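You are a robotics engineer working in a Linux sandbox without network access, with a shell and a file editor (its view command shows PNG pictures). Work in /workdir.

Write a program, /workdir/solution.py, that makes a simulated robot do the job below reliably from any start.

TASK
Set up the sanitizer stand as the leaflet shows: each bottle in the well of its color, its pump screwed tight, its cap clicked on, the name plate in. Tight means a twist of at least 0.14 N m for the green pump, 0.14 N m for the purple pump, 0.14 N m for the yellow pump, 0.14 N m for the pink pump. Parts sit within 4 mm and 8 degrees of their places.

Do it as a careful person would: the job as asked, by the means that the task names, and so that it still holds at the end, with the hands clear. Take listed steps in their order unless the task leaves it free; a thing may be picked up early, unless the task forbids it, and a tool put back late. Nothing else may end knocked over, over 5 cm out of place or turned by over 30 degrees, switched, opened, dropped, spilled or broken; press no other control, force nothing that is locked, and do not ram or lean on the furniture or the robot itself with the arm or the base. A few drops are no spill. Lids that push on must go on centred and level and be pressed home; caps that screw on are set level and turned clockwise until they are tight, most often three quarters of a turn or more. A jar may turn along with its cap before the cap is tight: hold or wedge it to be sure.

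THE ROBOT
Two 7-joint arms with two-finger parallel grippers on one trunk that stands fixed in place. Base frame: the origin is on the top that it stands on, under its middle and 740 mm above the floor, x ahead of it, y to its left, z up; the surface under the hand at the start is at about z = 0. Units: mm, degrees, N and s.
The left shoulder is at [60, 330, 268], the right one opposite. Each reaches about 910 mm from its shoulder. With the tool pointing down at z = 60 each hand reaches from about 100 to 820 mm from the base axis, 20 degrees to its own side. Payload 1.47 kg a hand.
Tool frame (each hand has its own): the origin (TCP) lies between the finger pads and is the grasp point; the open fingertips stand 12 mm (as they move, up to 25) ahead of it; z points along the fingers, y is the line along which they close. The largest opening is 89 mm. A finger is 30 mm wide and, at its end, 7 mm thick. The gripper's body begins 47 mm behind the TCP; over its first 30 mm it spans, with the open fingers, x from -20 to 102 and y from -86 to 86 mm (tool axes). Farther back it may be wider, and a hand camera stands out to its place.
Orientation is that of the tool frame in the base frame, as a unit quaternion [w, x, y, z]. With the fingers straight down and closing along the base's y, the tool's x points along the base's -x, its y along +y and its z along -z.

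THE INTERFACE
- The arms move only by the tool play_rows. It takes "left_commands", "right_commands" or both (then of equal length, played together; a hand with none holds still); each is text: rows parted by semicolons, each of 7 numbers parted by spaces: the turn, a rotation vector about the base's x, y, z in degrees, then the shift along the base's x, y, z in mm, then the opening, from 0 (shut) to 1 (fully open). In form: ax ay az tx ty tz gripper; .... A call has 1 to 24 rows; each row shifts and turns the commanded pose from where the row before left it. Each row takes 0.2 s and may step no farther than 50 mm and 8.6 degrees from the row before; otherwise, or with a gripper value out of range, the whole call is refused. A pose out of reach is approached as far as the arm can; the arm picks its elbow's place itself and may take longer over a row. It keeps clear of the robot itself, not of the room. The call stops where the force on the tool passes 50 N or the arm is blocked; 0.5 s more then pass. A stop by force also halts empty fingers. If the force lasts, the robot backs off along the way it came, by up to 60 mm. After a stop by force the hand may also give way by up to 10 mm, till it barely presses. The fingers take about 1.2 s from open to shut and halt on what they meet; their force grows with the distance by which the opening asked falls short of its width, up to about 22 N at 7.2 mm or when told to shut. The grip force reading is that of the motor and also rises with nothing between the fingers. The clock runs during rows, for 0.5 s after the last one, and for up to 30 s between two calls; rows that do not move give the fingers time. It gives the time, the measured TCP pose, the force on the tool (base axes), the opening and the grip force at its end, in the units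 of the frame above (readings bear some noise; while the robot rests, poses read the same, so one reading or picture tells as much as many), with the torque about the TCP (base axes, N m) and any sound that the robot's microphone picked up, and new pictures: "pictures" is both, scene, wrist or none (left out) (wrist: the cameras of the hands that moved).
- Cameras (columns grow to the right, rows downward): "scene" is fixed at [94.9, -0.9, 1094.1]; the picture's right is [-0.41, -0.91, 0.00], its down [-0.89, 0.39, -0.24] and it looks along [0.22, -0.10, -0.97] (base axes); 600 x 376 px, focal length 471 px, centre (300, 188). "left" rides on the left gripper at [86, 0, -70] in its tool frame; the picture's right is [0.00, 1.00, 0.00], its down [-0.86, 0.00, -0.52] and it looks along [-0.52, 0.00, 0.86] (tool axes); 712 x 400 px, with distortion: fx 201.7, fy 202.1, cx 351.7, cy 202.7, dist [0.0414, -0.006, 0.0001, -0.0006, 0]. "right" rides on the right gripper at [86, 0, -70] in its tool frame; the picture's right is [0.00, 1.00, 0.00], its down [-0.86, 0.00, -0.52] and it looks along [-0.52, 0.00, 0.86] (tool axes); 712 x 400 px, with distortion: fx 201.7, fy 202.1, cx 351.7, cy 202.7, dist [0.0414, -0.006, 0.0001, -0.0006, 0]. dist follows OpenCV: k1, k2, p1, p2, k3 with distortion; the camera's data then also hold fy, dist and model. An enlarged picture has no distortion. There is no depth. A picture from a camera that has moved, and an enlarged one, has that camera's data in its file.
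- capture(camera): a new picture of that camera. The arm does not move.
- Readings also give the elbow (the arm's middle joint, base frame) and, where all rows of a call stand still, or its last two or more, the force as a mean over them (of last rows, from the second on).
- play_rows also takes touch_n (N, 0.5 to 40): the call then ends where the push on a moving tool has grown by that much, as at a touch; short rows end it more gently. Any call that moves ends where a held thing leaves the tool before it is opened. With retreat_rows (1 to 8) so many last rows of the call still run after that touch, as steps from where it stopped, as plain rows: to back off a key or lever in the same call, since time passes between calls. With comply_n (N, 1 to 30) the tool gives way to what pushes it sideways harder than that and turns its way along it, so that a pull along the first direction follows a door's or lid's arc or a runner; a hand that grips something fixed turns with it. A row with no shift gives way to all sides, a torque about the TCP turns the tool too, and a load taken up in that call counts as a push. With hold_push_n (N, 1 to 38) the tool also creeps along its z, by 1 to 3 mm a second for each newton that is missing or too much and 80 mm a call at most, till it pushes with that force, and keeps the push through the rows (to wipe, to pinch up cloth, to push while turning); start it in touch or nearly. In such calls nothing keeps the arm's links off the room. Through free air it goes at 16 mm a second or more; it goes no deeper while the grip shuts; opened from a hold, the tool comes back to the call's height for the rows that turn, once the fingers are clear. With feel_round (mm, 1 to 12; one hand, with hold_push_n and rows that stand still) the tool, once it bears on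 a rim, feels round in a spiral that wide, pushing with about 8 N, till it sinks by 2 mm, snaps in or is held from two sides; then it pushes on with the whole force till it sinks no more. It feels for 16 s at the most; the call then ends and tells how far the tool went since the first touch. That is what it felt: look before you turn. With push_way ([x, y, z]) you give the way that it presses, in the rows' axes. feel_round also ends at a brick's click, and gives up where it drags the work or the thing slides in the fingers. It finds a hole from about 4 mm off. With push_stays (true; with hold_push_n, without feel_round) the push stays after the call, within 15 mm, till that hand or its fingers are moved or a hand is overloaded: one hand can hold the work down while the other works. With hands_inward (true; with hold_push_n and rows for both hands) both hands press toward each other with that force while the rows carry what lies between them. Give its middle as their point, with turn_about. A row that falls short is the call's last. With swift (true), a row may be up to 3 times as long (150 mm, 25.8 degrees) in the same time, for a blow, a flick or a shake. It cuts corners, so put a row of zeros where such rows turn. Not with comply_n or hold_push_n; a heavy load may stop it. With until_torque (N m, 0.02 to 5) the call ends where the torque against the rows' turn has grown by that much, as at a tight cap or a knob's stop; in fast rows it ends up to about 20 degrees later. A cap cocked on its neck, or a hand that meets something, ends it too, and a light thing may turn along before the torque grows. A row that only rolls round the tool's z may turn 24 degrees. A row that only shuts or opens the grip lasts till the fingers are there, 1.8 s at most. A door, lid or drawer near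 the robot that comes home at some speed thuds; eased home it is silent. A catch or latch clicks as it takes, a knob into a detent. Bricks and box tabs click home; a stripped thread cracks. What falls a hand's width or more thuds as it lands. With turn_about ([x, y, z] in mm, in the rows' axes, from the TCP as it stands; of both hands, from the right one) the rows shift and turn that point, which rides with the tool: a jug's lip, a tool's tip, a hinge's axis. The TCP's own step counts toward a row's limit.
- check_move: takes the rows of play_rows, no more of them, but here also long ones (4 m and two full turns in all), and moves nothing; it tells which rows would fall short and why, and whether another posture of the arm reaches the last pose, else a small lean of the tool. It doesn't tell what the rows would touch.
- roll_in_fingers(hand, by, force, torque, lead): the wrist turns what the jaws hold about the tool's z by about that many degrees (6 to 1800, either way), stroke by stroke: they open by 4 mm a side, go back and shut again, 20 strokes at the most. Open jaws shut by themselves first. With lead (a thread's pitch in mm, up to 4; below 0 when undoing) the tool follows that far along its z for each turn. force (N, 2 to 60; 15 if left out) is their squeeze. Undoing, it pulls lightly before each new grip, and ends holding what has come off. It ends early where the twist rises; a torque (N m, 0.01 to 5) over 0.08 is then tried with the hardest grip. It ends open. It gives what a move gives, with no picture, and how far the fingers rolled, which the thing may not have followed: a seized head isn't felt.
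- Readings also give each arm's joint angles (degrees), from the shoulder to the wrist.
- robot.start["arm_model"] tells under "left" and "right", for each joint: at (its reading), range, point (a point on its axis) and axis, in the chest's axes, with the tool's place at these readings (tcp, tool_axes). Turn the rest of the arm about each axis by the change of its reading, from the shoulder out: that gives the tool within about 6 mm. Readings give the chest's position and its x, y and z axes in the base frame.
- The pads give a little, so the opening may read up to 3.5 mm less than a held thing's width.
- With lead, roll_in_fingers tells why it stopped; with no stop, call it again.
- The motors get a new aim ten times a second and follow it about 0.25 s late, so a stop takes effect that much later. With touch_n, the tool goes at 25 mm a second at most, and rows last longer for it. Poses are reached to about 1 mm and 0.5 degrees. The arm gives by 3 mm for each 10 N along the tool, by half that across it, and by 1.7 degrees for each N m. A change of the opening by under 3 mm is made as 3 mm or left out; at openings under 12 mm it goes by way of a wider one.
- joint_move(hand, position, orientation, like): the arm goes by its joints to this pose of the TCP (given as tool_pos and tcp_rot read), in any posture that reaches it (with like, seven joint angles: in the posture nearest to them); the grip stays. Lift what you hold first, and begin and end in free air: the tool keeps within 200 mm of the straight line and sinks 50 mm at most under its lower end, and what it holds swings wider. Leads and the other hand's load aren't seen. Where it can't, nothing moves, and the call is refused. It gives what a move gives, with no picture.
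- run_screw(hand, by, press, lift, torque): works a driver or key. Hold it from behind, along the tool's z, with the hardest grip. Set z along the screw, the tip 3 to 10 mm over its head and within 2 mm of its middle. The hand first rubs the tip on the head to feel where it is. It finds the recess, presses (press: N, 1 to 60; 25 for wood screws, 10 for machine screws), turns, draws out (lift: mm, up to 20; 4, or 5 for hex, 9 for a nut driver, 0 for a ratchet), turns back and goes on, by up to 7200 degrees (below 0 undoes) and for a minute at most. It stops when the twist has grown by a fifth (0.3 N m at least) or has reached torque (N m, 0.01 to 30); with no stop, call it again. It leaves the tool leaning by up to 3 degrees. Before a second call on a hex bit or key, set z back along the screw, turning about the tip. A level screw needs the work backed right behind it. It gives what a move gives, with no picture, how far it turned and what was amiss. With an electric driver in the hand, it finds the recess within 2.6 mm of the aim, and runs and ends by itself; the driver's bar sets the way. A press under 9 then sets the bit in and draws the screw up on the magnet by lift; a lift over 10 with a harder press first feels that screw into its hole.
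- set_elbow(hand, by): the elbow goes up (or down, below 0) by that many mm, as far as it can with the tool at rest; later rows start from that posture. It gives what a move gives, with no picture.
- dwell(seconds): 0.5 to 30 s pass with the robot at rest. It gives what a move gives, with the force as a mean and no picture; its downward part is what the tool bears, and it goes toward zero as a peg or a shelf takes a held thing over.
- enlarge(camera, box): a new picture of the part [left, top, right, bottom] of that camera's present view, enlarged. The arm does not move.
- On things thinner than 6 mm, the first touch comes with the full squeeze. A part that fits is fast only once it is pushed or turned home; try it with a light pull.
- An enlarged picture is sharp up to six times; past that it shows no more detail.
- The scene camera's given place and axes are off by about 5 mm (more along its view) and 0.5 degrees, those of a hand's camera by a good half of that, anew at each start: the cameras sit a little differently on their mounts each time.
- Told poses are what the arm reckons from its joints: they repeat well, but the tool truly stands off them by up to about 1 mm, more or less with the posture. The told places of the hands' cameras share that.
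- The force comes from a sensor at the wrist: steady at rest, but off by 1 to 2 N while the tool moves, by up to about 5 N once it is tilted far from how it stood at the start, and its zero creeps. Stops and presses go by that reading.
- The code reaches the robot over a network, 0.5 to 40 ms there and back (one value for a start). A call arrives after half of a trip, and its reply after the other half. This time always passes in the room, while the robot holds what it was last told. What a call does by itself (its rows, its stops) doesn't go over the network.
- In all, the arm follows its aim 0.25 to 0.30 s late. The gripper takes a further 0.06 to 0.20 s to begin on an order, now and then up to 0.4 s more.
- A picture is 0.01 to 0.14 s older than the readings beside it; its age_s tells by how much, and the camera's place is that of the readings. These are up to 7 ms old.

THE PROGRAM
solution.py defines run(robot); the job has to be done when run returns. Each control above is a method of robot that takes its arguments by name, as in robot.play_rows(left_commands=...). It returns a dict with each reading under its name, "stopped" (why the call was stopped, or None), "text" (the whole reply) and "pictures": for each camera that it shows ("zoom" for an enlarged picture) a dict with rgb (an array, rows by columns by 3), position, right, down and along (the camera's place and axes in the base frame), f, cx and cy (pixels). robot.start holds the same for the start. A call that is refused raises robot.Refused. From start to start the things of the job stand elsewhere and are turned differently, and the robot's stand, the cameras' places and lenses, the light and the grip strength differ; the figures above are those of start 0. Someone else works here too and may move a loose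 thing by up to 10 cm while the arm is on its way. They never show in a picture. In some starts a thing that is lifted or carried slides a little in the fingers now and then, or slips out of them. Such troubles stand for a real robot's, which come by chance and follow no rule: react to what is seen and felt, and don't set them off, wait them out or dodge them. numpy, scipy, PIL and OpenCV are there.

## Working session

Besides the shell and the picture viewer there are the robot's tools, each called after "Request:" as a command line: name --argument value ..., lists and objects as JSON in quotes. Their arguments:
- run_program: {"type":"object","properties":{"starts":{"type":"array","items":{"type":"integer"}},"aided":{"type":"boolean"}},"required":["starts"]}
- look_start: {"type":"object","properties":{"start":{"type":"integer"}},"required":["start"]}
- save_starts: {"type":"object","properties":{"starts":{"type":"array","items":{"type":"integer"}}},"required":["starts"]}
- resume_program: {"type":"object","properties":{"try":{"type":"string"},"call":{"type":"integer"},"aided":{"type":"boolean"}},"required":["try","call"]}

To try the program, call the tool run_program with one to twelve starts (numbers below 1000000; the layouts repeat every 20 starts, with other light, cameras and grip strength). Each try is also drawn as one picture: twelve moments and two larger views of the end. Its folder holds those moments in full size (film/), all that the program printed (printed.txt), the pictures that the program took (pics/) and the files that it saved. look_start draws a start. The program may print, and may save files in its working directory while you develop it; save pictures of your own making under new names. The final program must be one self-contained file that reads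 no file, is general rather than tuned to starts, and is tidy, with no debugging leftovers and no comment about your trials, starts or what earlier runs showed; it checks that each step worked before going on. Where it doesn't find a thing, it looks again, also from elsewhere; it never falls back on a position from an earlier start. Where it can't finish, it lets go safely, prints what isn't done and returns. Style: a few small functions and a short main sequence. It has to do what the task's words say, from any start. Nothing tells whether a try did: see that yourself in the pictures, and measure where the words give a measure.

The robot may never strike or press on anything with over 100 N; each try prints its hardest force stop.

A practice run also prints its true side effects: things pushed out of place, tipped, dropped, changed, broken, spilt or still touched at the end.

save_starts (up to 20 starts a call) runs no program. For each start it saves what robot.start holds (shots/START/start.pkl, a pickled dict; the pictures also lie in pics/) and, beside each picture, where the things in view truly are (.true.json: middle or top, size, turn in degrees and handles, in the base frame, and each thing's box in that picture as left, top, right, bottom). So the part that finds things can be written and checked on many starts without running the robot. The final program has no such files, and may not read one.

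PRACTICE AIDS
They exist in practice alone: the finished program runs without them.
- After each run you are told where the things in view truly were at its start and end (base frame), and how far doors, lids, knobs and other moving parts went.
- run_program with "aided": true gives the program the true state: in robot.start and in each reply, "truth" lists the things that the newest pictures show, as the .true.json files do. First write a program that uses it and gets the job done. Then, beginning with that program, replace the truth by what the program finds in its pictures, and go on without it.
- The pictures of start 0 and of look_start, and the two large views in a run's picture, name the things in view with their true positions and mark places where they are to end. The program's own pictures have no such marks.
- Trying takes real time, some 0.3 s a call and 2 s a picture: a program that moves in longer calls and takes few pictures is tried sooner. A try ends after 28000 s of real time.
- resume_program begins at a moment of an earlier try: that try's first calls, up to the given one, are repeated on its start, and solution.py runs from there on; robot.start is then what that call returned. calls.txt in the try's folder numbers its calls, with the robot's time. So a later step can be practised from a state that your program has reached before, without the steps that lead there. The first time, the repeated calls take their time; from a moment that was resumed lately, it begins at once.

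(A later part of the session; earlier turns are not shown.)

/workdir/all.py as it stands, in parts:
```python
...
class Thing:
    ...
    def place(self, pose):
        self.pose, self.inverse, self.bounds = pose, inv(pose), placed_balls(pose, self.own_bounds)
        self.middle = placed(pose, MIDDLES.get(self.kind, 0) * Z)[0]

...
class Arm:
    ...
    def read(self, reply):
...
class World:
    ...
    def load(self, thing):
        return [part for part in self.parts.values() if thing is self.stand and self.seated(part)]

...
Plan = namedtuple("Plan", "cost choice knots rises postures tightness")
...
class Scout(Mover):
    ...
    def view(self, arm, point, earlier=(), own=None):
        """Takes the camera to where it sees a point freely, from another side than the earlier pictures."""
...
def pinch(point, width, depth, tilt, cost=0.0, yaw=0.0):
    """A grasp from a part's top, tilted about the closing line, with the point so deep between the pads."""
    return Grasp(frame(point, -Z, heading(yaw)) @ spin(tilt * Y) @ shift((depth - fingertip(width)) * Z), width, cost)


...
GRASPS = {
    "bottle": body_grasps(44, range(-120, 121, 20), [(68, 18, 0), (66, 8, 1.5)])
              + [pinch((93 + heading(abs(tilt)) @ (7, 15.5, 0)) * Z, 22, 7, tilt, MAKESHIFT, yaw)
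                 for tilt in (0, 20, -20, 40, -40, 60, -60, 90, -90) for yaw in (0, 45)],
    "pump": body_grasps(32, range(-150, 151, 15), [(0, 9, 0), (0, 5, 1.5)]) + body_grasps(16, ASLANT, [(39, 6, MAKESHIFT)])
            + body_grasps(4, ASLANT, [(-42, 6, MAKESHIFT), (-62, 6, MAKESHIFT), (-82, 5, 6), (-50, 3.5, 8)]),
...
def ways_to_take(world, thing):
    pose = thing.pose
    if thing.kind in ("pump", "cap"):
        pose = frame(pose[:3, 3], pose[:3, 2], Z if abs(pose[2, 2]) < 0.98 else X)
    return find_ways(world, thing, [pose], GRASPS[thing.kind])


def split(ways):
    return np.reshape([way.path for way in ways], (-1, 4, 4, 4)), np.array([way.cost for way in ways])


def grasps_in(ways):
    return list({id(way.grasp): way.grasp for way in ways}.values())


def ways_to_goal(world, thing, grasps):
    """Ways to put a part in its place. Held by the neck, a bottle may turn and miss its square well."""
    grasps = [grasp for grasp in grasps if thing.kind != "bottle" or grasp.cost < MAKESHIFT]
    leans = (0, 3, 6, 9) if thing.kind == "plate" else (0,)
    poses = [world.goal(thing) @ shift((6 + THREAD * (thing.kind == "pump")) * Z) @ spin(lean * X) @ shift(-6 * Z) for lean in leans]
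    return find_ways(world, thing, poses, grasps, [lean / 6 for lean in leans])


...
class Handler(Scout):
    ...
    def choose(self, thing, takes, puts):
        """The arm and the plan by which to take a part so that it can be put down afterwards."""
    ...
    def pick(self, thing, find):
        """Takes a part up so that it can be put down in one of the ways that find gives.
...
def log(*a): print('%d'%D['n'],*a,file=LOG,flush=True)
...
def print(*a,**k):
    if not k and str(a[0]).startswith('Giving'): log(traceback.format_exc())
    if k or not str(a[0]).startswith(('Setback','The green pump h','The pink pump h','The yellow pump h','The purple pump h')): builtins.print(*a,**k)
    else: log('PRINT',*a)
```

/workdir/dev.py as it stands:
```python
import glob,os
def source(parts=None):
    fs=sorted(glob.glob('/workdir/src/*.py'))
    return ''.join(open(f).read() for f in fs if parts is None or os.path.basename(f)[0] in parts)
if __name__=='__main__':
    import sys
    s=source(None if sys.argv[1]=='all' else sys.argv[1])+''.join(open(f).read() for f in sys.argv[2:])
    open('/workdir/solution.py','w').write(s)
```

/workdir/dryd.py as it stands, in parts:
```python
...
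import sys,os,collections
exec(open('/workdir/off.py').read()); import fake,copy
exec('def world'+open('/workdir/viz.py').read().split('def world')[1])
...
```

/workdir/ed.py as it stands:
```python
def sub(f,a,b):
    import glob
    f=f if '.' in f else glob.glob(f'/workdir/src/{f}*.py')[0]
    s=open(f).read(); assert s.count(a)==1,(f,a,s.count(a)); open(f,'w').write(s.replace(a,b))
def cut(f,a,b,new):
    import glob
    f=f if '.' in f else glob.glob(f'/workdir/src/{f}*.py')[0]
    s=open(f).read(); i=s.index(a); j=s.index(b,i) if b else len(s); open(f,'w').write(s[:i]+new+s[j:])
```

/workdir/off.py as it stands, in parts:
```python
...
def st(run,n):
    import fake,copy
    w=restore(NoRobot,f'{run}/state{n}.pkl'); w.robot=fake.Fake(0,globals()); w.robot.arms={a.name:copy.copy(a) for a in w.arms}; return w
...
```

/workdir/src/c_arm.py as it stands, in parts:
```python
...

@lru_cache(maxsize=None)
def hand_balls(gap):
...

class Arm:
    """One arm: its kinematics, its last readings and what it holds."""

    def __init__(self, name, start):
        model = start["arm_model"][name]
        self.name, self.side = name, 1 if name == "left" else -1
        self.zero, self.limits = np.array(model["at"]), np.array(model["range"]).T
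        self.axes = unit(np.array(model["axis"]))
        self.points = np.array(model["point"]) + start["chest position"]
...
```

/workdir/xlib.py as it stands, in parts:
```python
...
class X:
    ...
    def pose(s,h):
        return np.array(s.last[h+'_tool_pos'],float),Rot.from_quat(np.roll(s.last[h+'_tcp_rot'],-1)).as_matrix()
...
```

```bash
cd /workdir && grep -n "advance teal" runs/033_start1005/log.txt; grep -n "take teal" runs/033_start1005/log.txt; cat > /tmp/t3.py <<'E'
exec(open('/workdir/off.py').read())
import time
for run in sorted(os.path.basename(d) for d in glob.glob('/workdir/runs/033_*')):
    n=[int(l.split()[0]) for l in open(f'/workdir/runs/{run}/log.txt') if 'advance teal' in l][0]
    w=st(run,n); W=w.world; t=W.parts['plate','teal']
    takes=ways_to_take(W,t); puts=ways_to_goal(W,t,GRASPS['plate'])
    G=[id(g) for g in GRASPS['plate']]
    print(run,'takes',sorted({G.index(id(x.grasp)) for x in takes}),'puts',[(G.index(id(x.grasp)),round(x.cost,1),round(np.degrees(np.arcsin(x.path[3,2,1])))) for x in puts][:12],len(puts))
E
python3 /tmp/t3.py
```

```text
202:639 advance teal plate [1198s sim 1093]
203:641 take teal plate left cost 16.3 tilt 20 slant 20 [185.5 432.7 124. ] [185.5 432.7  54. ] [1205s sim 1099]
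204:648   fit take teal plate q 0.73 n 43 [ 0.4  0.4  0.1  1.  -0.5  0.2] at [181.2 382.4   4.3] err [-0.6  0.2 -1.7]
033_start1001 takes [0, 1, 2, 3, 4, 5, 6, 7, 8, 9, 10, 11, 12, 13, 14] puts [(7, np.float64(3.9), -9), (7, np.float64(3.9), 9), (7, np.float64(4.9), -6), (7, np.float64(4.9), 6), (3, np.float64(6.6), -9), (11, np.float64(6.6), 9), (3, np.float64(6.6), 9), (11, np.float64(6.6), -9), (2, np.float64(8.8), 9), (12, np.float64(8.8), -9), (2, np.float64(8.8), -9), (12, np.float64(8.8), 9)] 12
033_start1004 takes [0, 1, 2, 3, 4, 5, 6, 7, 8, 9, 10, 11, 12, 13, 14] puts [(7, np.float64(3.9), -9), (7, np.float64(3.9), 9), (7, np.float64(4.9), -6), (7, np.float64(4.9), 6), (3, np.float64(6.6), -9), (11, np.float64(6.6), 9), (3, np.float64(6.6), 9), (11, np.float64(6.6), -9), (2, np.float64(8.8), 9), (12, np.float64(8.8), -9), (2, np.float64(8.8), -9), (12, np.float64(8.8), 9)] 12
033_start1005 takes [1, 2, 3, 4, 5, 6, 7, 8, 9, 10, 11, 12, 13] puts [(7, np.float64(3.9), -9), (7, np.float64(3.9), 9), (7, np.float64(4.9), -6), (7, np.float64(4.9), 6), (3, np.float64(6.6), -9), (11, np.float64(6.6), 9), (3, np.float64(6.6), 9), (11, np.float64(6.6), -9), (2, np.float64(8.8), 9), (12, np.float64(8.8), -9), (2, np.float64(8.8), -9), (12, np.float64(8.8), 9)] 12
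033_start1008 takes [0, 1, 2, 3, 4, 5, 6, 7, 8, 9, 10, 11, 12, 13, 14] puts [(7, np.float64(3.9), -9), (7, np.float64(3.9), 9), (7, np.float64(4.9), -6), (7, np.float64(4.9), 6), (3, np.float64(6.6), -9), (11, np.float64(6.6), 9), (3, np.float64(6.6), 9), (11, np.float64(6.6), -9), (2, np.float64(8.8), 9), (12, np.float64(8.8), -9), (2, np.float64(8.8), -9), (12, np.float64(8.8), 9)] 12
033_start1009 takes [0, 1, 2, 3, 4, 5, 6, 7, 8, 9, 10, 11, 12, 13, 14] puts [(7, np.float64(3.9), -9), (7, np.float64(3.9), 9), (7, np.float64(4.9), -6), (7, np.float64(4.9), 6), (3, np.float64(6.6), 9), (11, np.float64(6.6), -9), (3, np.float64(6.6), -9), (11, np.float64(6.6), 9), (2, np.float64(8.8), -9), (12, np.float64(8.8), 9), (2, np.float64(8.8), 9), (12, np.float64(8.8), -9)] 12
033_start1013 takes [0, 1, 2, 3, 4, 5, 6, 7, 8, 9, 10, 11, 12, 13, 14] puts [(7, np.float64(3.9), -9), (7, np.float64(3.9), 9), (7, np.float64(4.9), -6), (7, np.float64(4.9), 6), (3, np.float64(6.6), -9), (11, np.float64(6.6), 9), (3, np.float64(6.6), 9), (11, np.float64(6.6), -9), (2, np.float64(8.8), 9), (12, np.float64(8.8), -9), (12, np.float64(8.8), 9), (2, np.float64(8.8), -9)] 12
033_start1014 takes [0, 1, 2, 3, 4, 5, 6, 7, 8, 9, 10, 11, 12, 13, 14] puts [(7, np.float64(3.9), -9), (7, np.float64(3.9), 9), (7, np.float64(4.9), -6), (7, np.float64(4.9), 6), (3, np.float64(6.6), -9), (11, np.float64(6.6), 9), (3, np.float64(6.6), 9), (11, np.float64(6.6), -9), (2, np.float64(8.8), 9), (12, np.float64(8.8), -9), (2, np.float64(8.8), -9), (12, np.float64(8.8), 9)] 12
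033_start1015 takes [0, 1, 2, 3, 4, 5, 6, 7, 8, 9, 10, 11, 12, 13, 14] puts [(7, np.float64(3.9), -9), (7, np.float64(3.9), 9), (7, np.float64(4.9), -6), (7, np.float64(4.9), 6), (3, np.float64(6.6), -9), (11, np.float64(6.6), 9), (3, np.float64(6.6), 9), (11, np.float64(6.6), -9), (2, np.float64(8.8), 9), (12, np.float64(8.8), -9), (2, np.float64(8.8), -9), (12, np.float64(8.8), 9)] 12
033_start1016 takes [0, 1, 2, 3, 4, 5, 6, 7, 8, 9, 10, 11, 12, 13, 14] puts [(7, np.float64(3.9), -9), (7, np.float64(3.9), 9), (7, np.float64(4.9), -6), (7, np.float64(4.9), 6), (3, np.float64(6.6), -9), (11, np.float64(6.6), 9), (3, np.float64(6.6), 9), (11, np.float64(6.6), -9), (2, np.float64(8.8), 9), (12, np.float64(8.8), -9), (2, np.float64(8.8), -9), (12, np.float64(8.8), 9)] 12
033_start1017 takes [0, 1, 2, 3, 4, 5, 6, 7, 8, 9, 10, 11, 12, 13, 14] puts [(7, np.float64(3.9), -9), (7, np.float64(3.9), 9), (7, np.float64(4.9), -6), (7, np.float64(4.9), 6), (3, np.float64(6.6), -9), (11, np.float64(6.6), 9), (3, np.float64(6.6), 9), (11, np.float64(6.6), -9), (2, np.float64(8.8), 9), (12, np.float64(8.8), -9), (2, np.float64(8.8), -9), (12, np.float64(8.8), 9)] 12
033_start1019 takes [0, 1, 2, 3, 4, 5, 6, 7, 8, 9, 10, 11, 12, 13, 14] puts [(7, np.float64(3.9), -9), (7, np.float64(3.9), 9), (7, np.float64(4.9), -6), (7, np.float64(4.9), 6), (3, np.float64(6.6), -9), (11, np.float64(6.6), 9), (3, np.float64(6.6), 9), (11, np.float64(6.6), -9), (2, np.float64(8.8), 9), (12, np.float64(8.8), -9), (2, np.float64(8.8), -9), (12, np.float64(8.8), 9)] 12
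```

```bash
cd /workdir && cat > /tmp/t3.py <<'E'
exec(open('/workdir/off.py').read())
import time
w=st('033_start1005',639); W=w.world; t=W.parts['plate','teal']
def table(xs,tilts,zs=((33,7),)):
  for z,dp in zs:
    print('z',z,dp,'tilts',tilts)
    for x in xs:
        row=[]
        for tilt in tilts:
            puts=ways_to_goal(W,t,[pinch((x,0,z),4,dp,tilt,0)])
            row.append('%4.1f/%d'%(puts[0].cost,abs(round(np.degrees(np.arcsin(puts[0].path[3,2,1]))))) if puts else '   -  ')
        print('%3d'%x,*row)
table(range(0,56,11),(-30,-20,-10,0,10,20,30))
new=hand_balls
s=open('/workdir/src_033/c_arm.py').read(); exec(s[s.index('@lru_cache'):s.index('class Arm')])
table(range(0,56,11),(-30,-20,-10,0,10,20,30))
print(t.pose)
E
python3 /tmp/t3.py
```

```text
z 33 7 tilts (-30, -20, -10, 0, 10, 20, 30)
  0    -      -      -    3.9/9    -      -      -  
 11    -      -      -      -    4.5/9    -      -  
 22    -      -      -      -      -    5.2/9    -  
 33    -    5.4/9    -      -      -    5.8/9    -  
 44    -    5.9/9  5.5/9    -      -      -      -  
 55    -      -    5.0/9    -      -      -      -  
z 33 7 tilts (-30, -20, -10, 0, 10, 20, 30)
  0    -      -      -    3.9/9    -      -      -  
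 11    -      -      -      -    4.5/9    -      -  
 22    -      -      -      -      -    5.2/9    -  
 33    -    5.4/9    -      -      -    5.8/9    -  
 44    -    5.9/9  5.5/9    -      -      -      -  
 55    -      -    5.0/9    -      -      -      -  
[[  0.1  -1.   -0.  180.2]
 [  1.    0.1   0.  382.9]
 [ -0.   -0.    1.    4.1]
 [  0.    0.    0.    1. ]]
```

```bash
cd /workdir && tail -n 12 dry.py; cat > /tmp/t3.py <<'E'
exec(open('/workdir/off.py').read())
import time
things,low,high=pickle.load(open('/tmp/world5.pkl','rb'))
print([p for k,c,p in things if k=='plate'])
w=st('033_start1005',639); W=w.world; t=W.parts['plate','teal']
t.place([p for k,c,p in things if k=='plate'][0])
G=[id(g) for g in GRASPS['plate']]
for old in (0,1):
    if old: s=open('/workdir/src_033/c_arm.py').read(); exec(s[s.index('@lru_cache'):s.index('class Arm')])
    takes=ways_to_take(W,t); puts=ways_to_goal(W,t,grasps_in(takes))
    print([(G.index(id(x.grasp)),round(x.cost),x.path[3,:3,3].round(),x.path[3,:3,0].round(1)) for x in takes if id(x.grasp) in {id(p.grasp) for p in puts}])
    c=w.choose(t,takes,puts); print(c and (c[0].name,G.index(id(c[1].grasp)),c[1].cost,c[2].cost,c[2].tightness))
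E
python3 /tmp/t3.py
```

```text
import builtins
def print(*a,**k):
    if k: return builtins.print(*a,**k)
    if 'twist' not in a[0] and 'set up' not in a[0]: OUT.append('['+a[0].replace('Setback: ','')[:60 if 'Not' in a[0] else 22]+']')
for s in [a if ':' in a else int(a) for a in args if a!='-v'] or [s for s in range(20) if os.path.exists(f'/tmp/world{s}.pkl')]:
    OUT=[]; t0=time.time()
    if type(s) is str:
        w=st(*s.split(':')); R=w.robot; w.tries.clear(); OUT+=['lost',list(w.world.lost)]
    else: R=fake.Fake(s,globals()); w=Worker(R); w.world=world(s)
    w.rng=np.random.default_rng(seed)
    for kind in ("bottle","pump","cap","plate"): w.fit_all(kind)
    w.finish(); builtins.print(s,*OUT,'| sim %.0f cpu %.0f'%(R.t,time.time()-t0),flush=True)
[array([[  0.1,  -1. ,  -0. , 183.6],
       [  1. ,   0.1,  -0. , 382.4],
       [  0. ,  -0. ,   1. ,   4.1],
       [  0. ,   0. ,   0. ,   1. ]])]
[(7, 3, array([184., 382.,  55.]), array([0.1, 1. , 0. ])), (7, 3, array([184., 382.,  55.]), array([-0.1, -1. , -0. ])), (3, 4, array([183., 367.,  54.]), array([ 0.1,  0.9, -0.3])), (11, 4, array([183., 367.,  54.]), array([-0.1, -0.9,  0.3])), (2, 4, array([187., 432.,  54.]), array([-0.1, -0.9,  0.3])), (12, 4, array([187., 432.,  54.]), array([ 0.1,  0.9, -0.3]))]
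('left', 2, np.float64(18.32917239038039), np.float64(24.385477502704287), np.float64(4.084020137807997))
[(7, 3, array([184., 382.,  55.]), array([0.1, 1. , 0. ])), (7, 3, array([184., 382.,  55.]), array([-0.1, -1. , -0. ])), (3, 4, array([183., 367.,  54.]), array([ 0.1,  0.9, -0.3])), (11, 4, array([183., 367.,  54.]), array([-0.1, -0.9,  0.3])), (2, 4, array([187., 432.,  54.]), array([-0.1, -0.9,  0.3])), (12, 4, array([187., 432.,  54.]), array([ 0.1,  0.9, -0.3]))]
('left', 12, np.float64(16.396891755489545), np.float64(25.00395282770329), np.float64(5.410653482745188))
```

```bash
cd /workdir && python3 - <<'E'
from ed import sub, cut
sub('g','''    "plate": [pinch((x, 0, 33), 4, 7, tilt, abs(x) / 15) for x in range(-44, 45, 22) for tilt in (-20, 0, 20)]
''','''    "plate": [pinch((x, 0, 33), 4, 7, tilt, abs(x) / 15)
              for x in range(-44, 45, 11) for tilt in (0, 10, -10, 20, -20, 40, -40)]
''')
E
./DRY 3 "5 14 15 16" "17 18 19"
```

```text
5 PpuR18* CpuR1 > PyeR13* > [the other hand does no] > | sim 467 cpu 167
14 PyeR21* PgrR12* > | sim 388 cpu 78
15 PgrR10 > PpuL9* > CpiR1 > [there is no room for t] PpiL15* > | sim 474 cpu 144
16 PpuR23* PyeR23* PpiR16* > | sim 390 cpu 80
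17 BgrL6* > PpuR5 > | sim 413 cpu 98
18 PpuR19* > | sim 393 cpu 77
19 PgrR24* PpuR23* PyeR12* > | sim 380 cpu 89
```

```bash
cd /workdir && python3 - <<'E'
from ed import sub, cut
sub('i','''        if not arm and thing.kind == "plate" and (giver := self.pick(thing, ways_to_offer)):''','''        flat = thing.kind == "plate" and thing.pose[2, 2] < 0.9
        if not arm and flat and (giver := self.pick(thing, ways_to_offer)):''')
E
sed 's/for kind in ("bottle","pump","cap","plate"): w.fit_all(kind)/for kind in ("bottle","pump","cap"): w.fit_all(kind)\n    pickle.dump([(a.joints,a.gap,a.pose,a.parked) for a in w.arms],open("\/tmp\/arms5.pkl","wb"))/' dry.py > /tmp/dry5.py; OMP_NUM_THREADS=1 python3 /tmp/dry5.py -p 3 5
cat > /tmp/t3.py <<'E'
exec(open('/workdir/off.py').read())
import time
things,low,high=pickle.load(open('/tmp/world5.pkl','rb'))
w=st('033_start1005',639); W=w.world; t=W.parts['plate','teal']
print([a.joints for a in w.arms])
for a,s in zip(w.arms,pickle.load(open('/tmp/arms5.pkl','rb'))):
    for b in (a,w.robot.arms[a.name]): b.joints,b.gap,b.pose,b.parked=s
print([a.joints for a in w.arms],w.arms[0].limits)
t.place([p for k,c,p in things if k=='plate'][0])
G=[id(g) for g in GRASPS['plate']]
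for i in range(3):
    takes=ways_to_take(W,t); puts=ways_to_goal(W,t,grasps_in(takes))
    c=w.choose(t,takes,puts); print(c and (c[0].name,G.index(id(c[1].grasp)),c[1].cost,c[2].cost,c[2].tightness,c[2].postures[-1]))
E
python3 /tmp/t3.py
```

```text
5 BgrL4 BpuL3 ByeL3 BpiL3 PpuR18* PpiR9 CpuR1 > PyeR13* > PgrR11 PyeL9 CgrR6 CpuL4 CyeR8 CpiR5 [Not done: teal plate] | sim 416 cpu 144
[array([  -1.8,  -42.4,  -36.8,  120.5,  -23.9,   95. , -123. ]), array([-20.8, -46.1,  59.6, 132.7,  39.3,  78. ,   2.4])]
[array([-136.1,   74.8,  139.4,  115.2,  -48.8,  123.5, -136. ]), array([-12.2, -37.3,  55.4, 133.8,  31.6,  72.5, 144.2])] [[-175. -116. -175.   -3. -175.  -95. -175.]
 [ 175.  118.  175.  181.  175.  178.  175.]]
None
None
None
```

```bash
cd /workdir && cat > /tmp/t4.py <<'E'
import glob,pickle,numpy as np
np.set_printoptions(precision=0,suppress=True,linewidth=200)
for d in sorted(glob.glob('/workdir/runs/03[0-3]_start*')):
    ss=sorted(glob.glob(d+'/state*.pkl'),key=lambda x:int(x.split('state')[-1][:-4]))
    if not ss: continue
    J=np.array([[a[0] for a in pickle.load(open(s,'rb'))['now']] for s in ss])
    bad=[(int(s.split('state')[-1][:-4]),'LR'[i]) for s,j in zip(ss,J) for i in (0,1) if max(abs(j[i][[0,2,4]]))>120]
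    print(d.split('/')[-1],np.abs(J).max(0)[:,[0,2,4]].ravel(),len(bad),len(ss))
S=[]
for f in sorted(glob.glob('/workdir/shots/*/start.pkl')+glob.glob('/workdir/runs/033*/start.pkl')):
    s=pickle.load(open(f,'rb')); S.append([s['left_joint angles'],s['right_joint angles']])
S=np.array(S); print(len(S),S.min(0),S.max(0),sep='\n')
E
python3 /tmp/t4.py
```

```text
032_start1 [ 54.  38.  40. 134. 154.  42.] 4 49
032_start13 [154. 131.  85.  85. 138.  81.] 19 53
032_start15 [136. 137.  75. 126. 147. 107.] 5 39
032_start17 [127.  91.  85. 131. 142.  63.] 6 40
032_start4 [103.  65.  68. 140. 154.  74.] 6 45
032_start8 [154.  84.  82.  53.  42.  68.] 2 43
033_start1001 [ 65. 112.  23.  68.  32.  22.] 0 13
033_start1004 [ 55.  67.  78. 129. 137.  57.] 11 37
033_start1005 [ 86.  41.  30.  71. 134.  96.] 1 23
033_start1008 [132. 141.  67.  41.  40.  44.] 5 15
033_start1009 [120. 128.  43. 150.  98.  58.] 12 28
033_start1013 [ 39.  41.  23. 135. 111.  55.] 3 15
033_start1014 [154.  97.  62.  60.  24.  22.] 2 19
033_start1015 [ 86.  75.  85. 124. 119.  69.] 2 21
033_start1016 [ 64.  45.  50.  75. 104.  71.] 0 20
033_start1017 [140. 139.  51.  87.  36.  28.] 11 17
033_start1019 [141. 138.  47.  71.  56.  42.] 6 18
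91
[[ -60.  -52.  -55.   82.  -49.   63. -157.]
 [ -88.  -52.  -76.  104.  -31.   69. -161.]]
[[ 82.  54. 112. 132.  24. 102. 159.]
 [ 85.   4.  50. 134.  26. 100. 162.]]
```

```bash
cd /workdir && python3 - <<'E'
from ed import sub, cut
cut('e','''        plans = [Plan(costs''','''        return sorted(plans''','''        strain = ((passed[:, -1, 0:5:2] / 130) ** 4).sum(1)
        plans = []
        for i, room in zip(live[rooms > 0], rooms[rooms > 0]):
            tightness = 30 / (room + 2) + strain[i]
            cost = costs[choices[i]] + effort[i] + tightness + 10 / (ease[i] + 2)
            plans.append(Plan(cost, choices[i], knots[i], rises[i], passed[i], tightness))
''')
E
cat >> /tmp/t3.py <<'E'
w.view(w.arms[0],t.middle); print(w.arms[0].joints)
c=w.choose(t,takes,puts); print(c and (c[0].name,G.index(id(c[1].grasp)),c[1].cost,c[2].cost,c[2].tightness,c[2].postures[-1]))
E
sed -i 's/range(3)/range(1)/' /tmp/t3.py; python3 /tmp/t3.py; ./DRY 3 "5 0 2" "3 7 10 1"
```

```text
[array([  -1.8,  -42.4,  -36.8,  120.5,  -23.9,   95. , -123. ]), array([-20.8, -46.1,  59.6, 132.7,  39.3,  78. ,   2.4])]
[array([-136.1,   74.8,  139.4,  115.2,  -48.8,  123.5, -136. ]), array([-12.2, -37.3,  55.4, 133.8,  31.6,  72.5, 144.2])] [[-175. -116. -175.   -3. -175.  -95. -175.]
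 [ 175.  118.  175.  181.  175.  178.  175.]]
None
[-118.7   53.8  102.9  133.9  -31.    99.5   42.9]
None
5 PpuR19* PyeR12* > PteL0 > | sim 449 cpu 118
0 PgrR10* > PpuR14* > | sim 398 cpu 78
2 PpiL-1 > PyeR19* > | sim 443 cpu 91
3 PgrR19* PyeL22* PpiR11* > | sim 394 cpu 89
7 PgrR19* PyeR21* PpuL3 > | sim 377 cpu 87
10 PpiR23* PgrR10* > PpuR11 > | sim 400 cpu 93
1 PpiR20 | sim 353 cpu 61
```

```bash
cd /workdir && python3 dev.py all dbg.py && df -h /workdir | tail -1
```

```text
/dev/vda        252G  8.3G   73G  11% /
```

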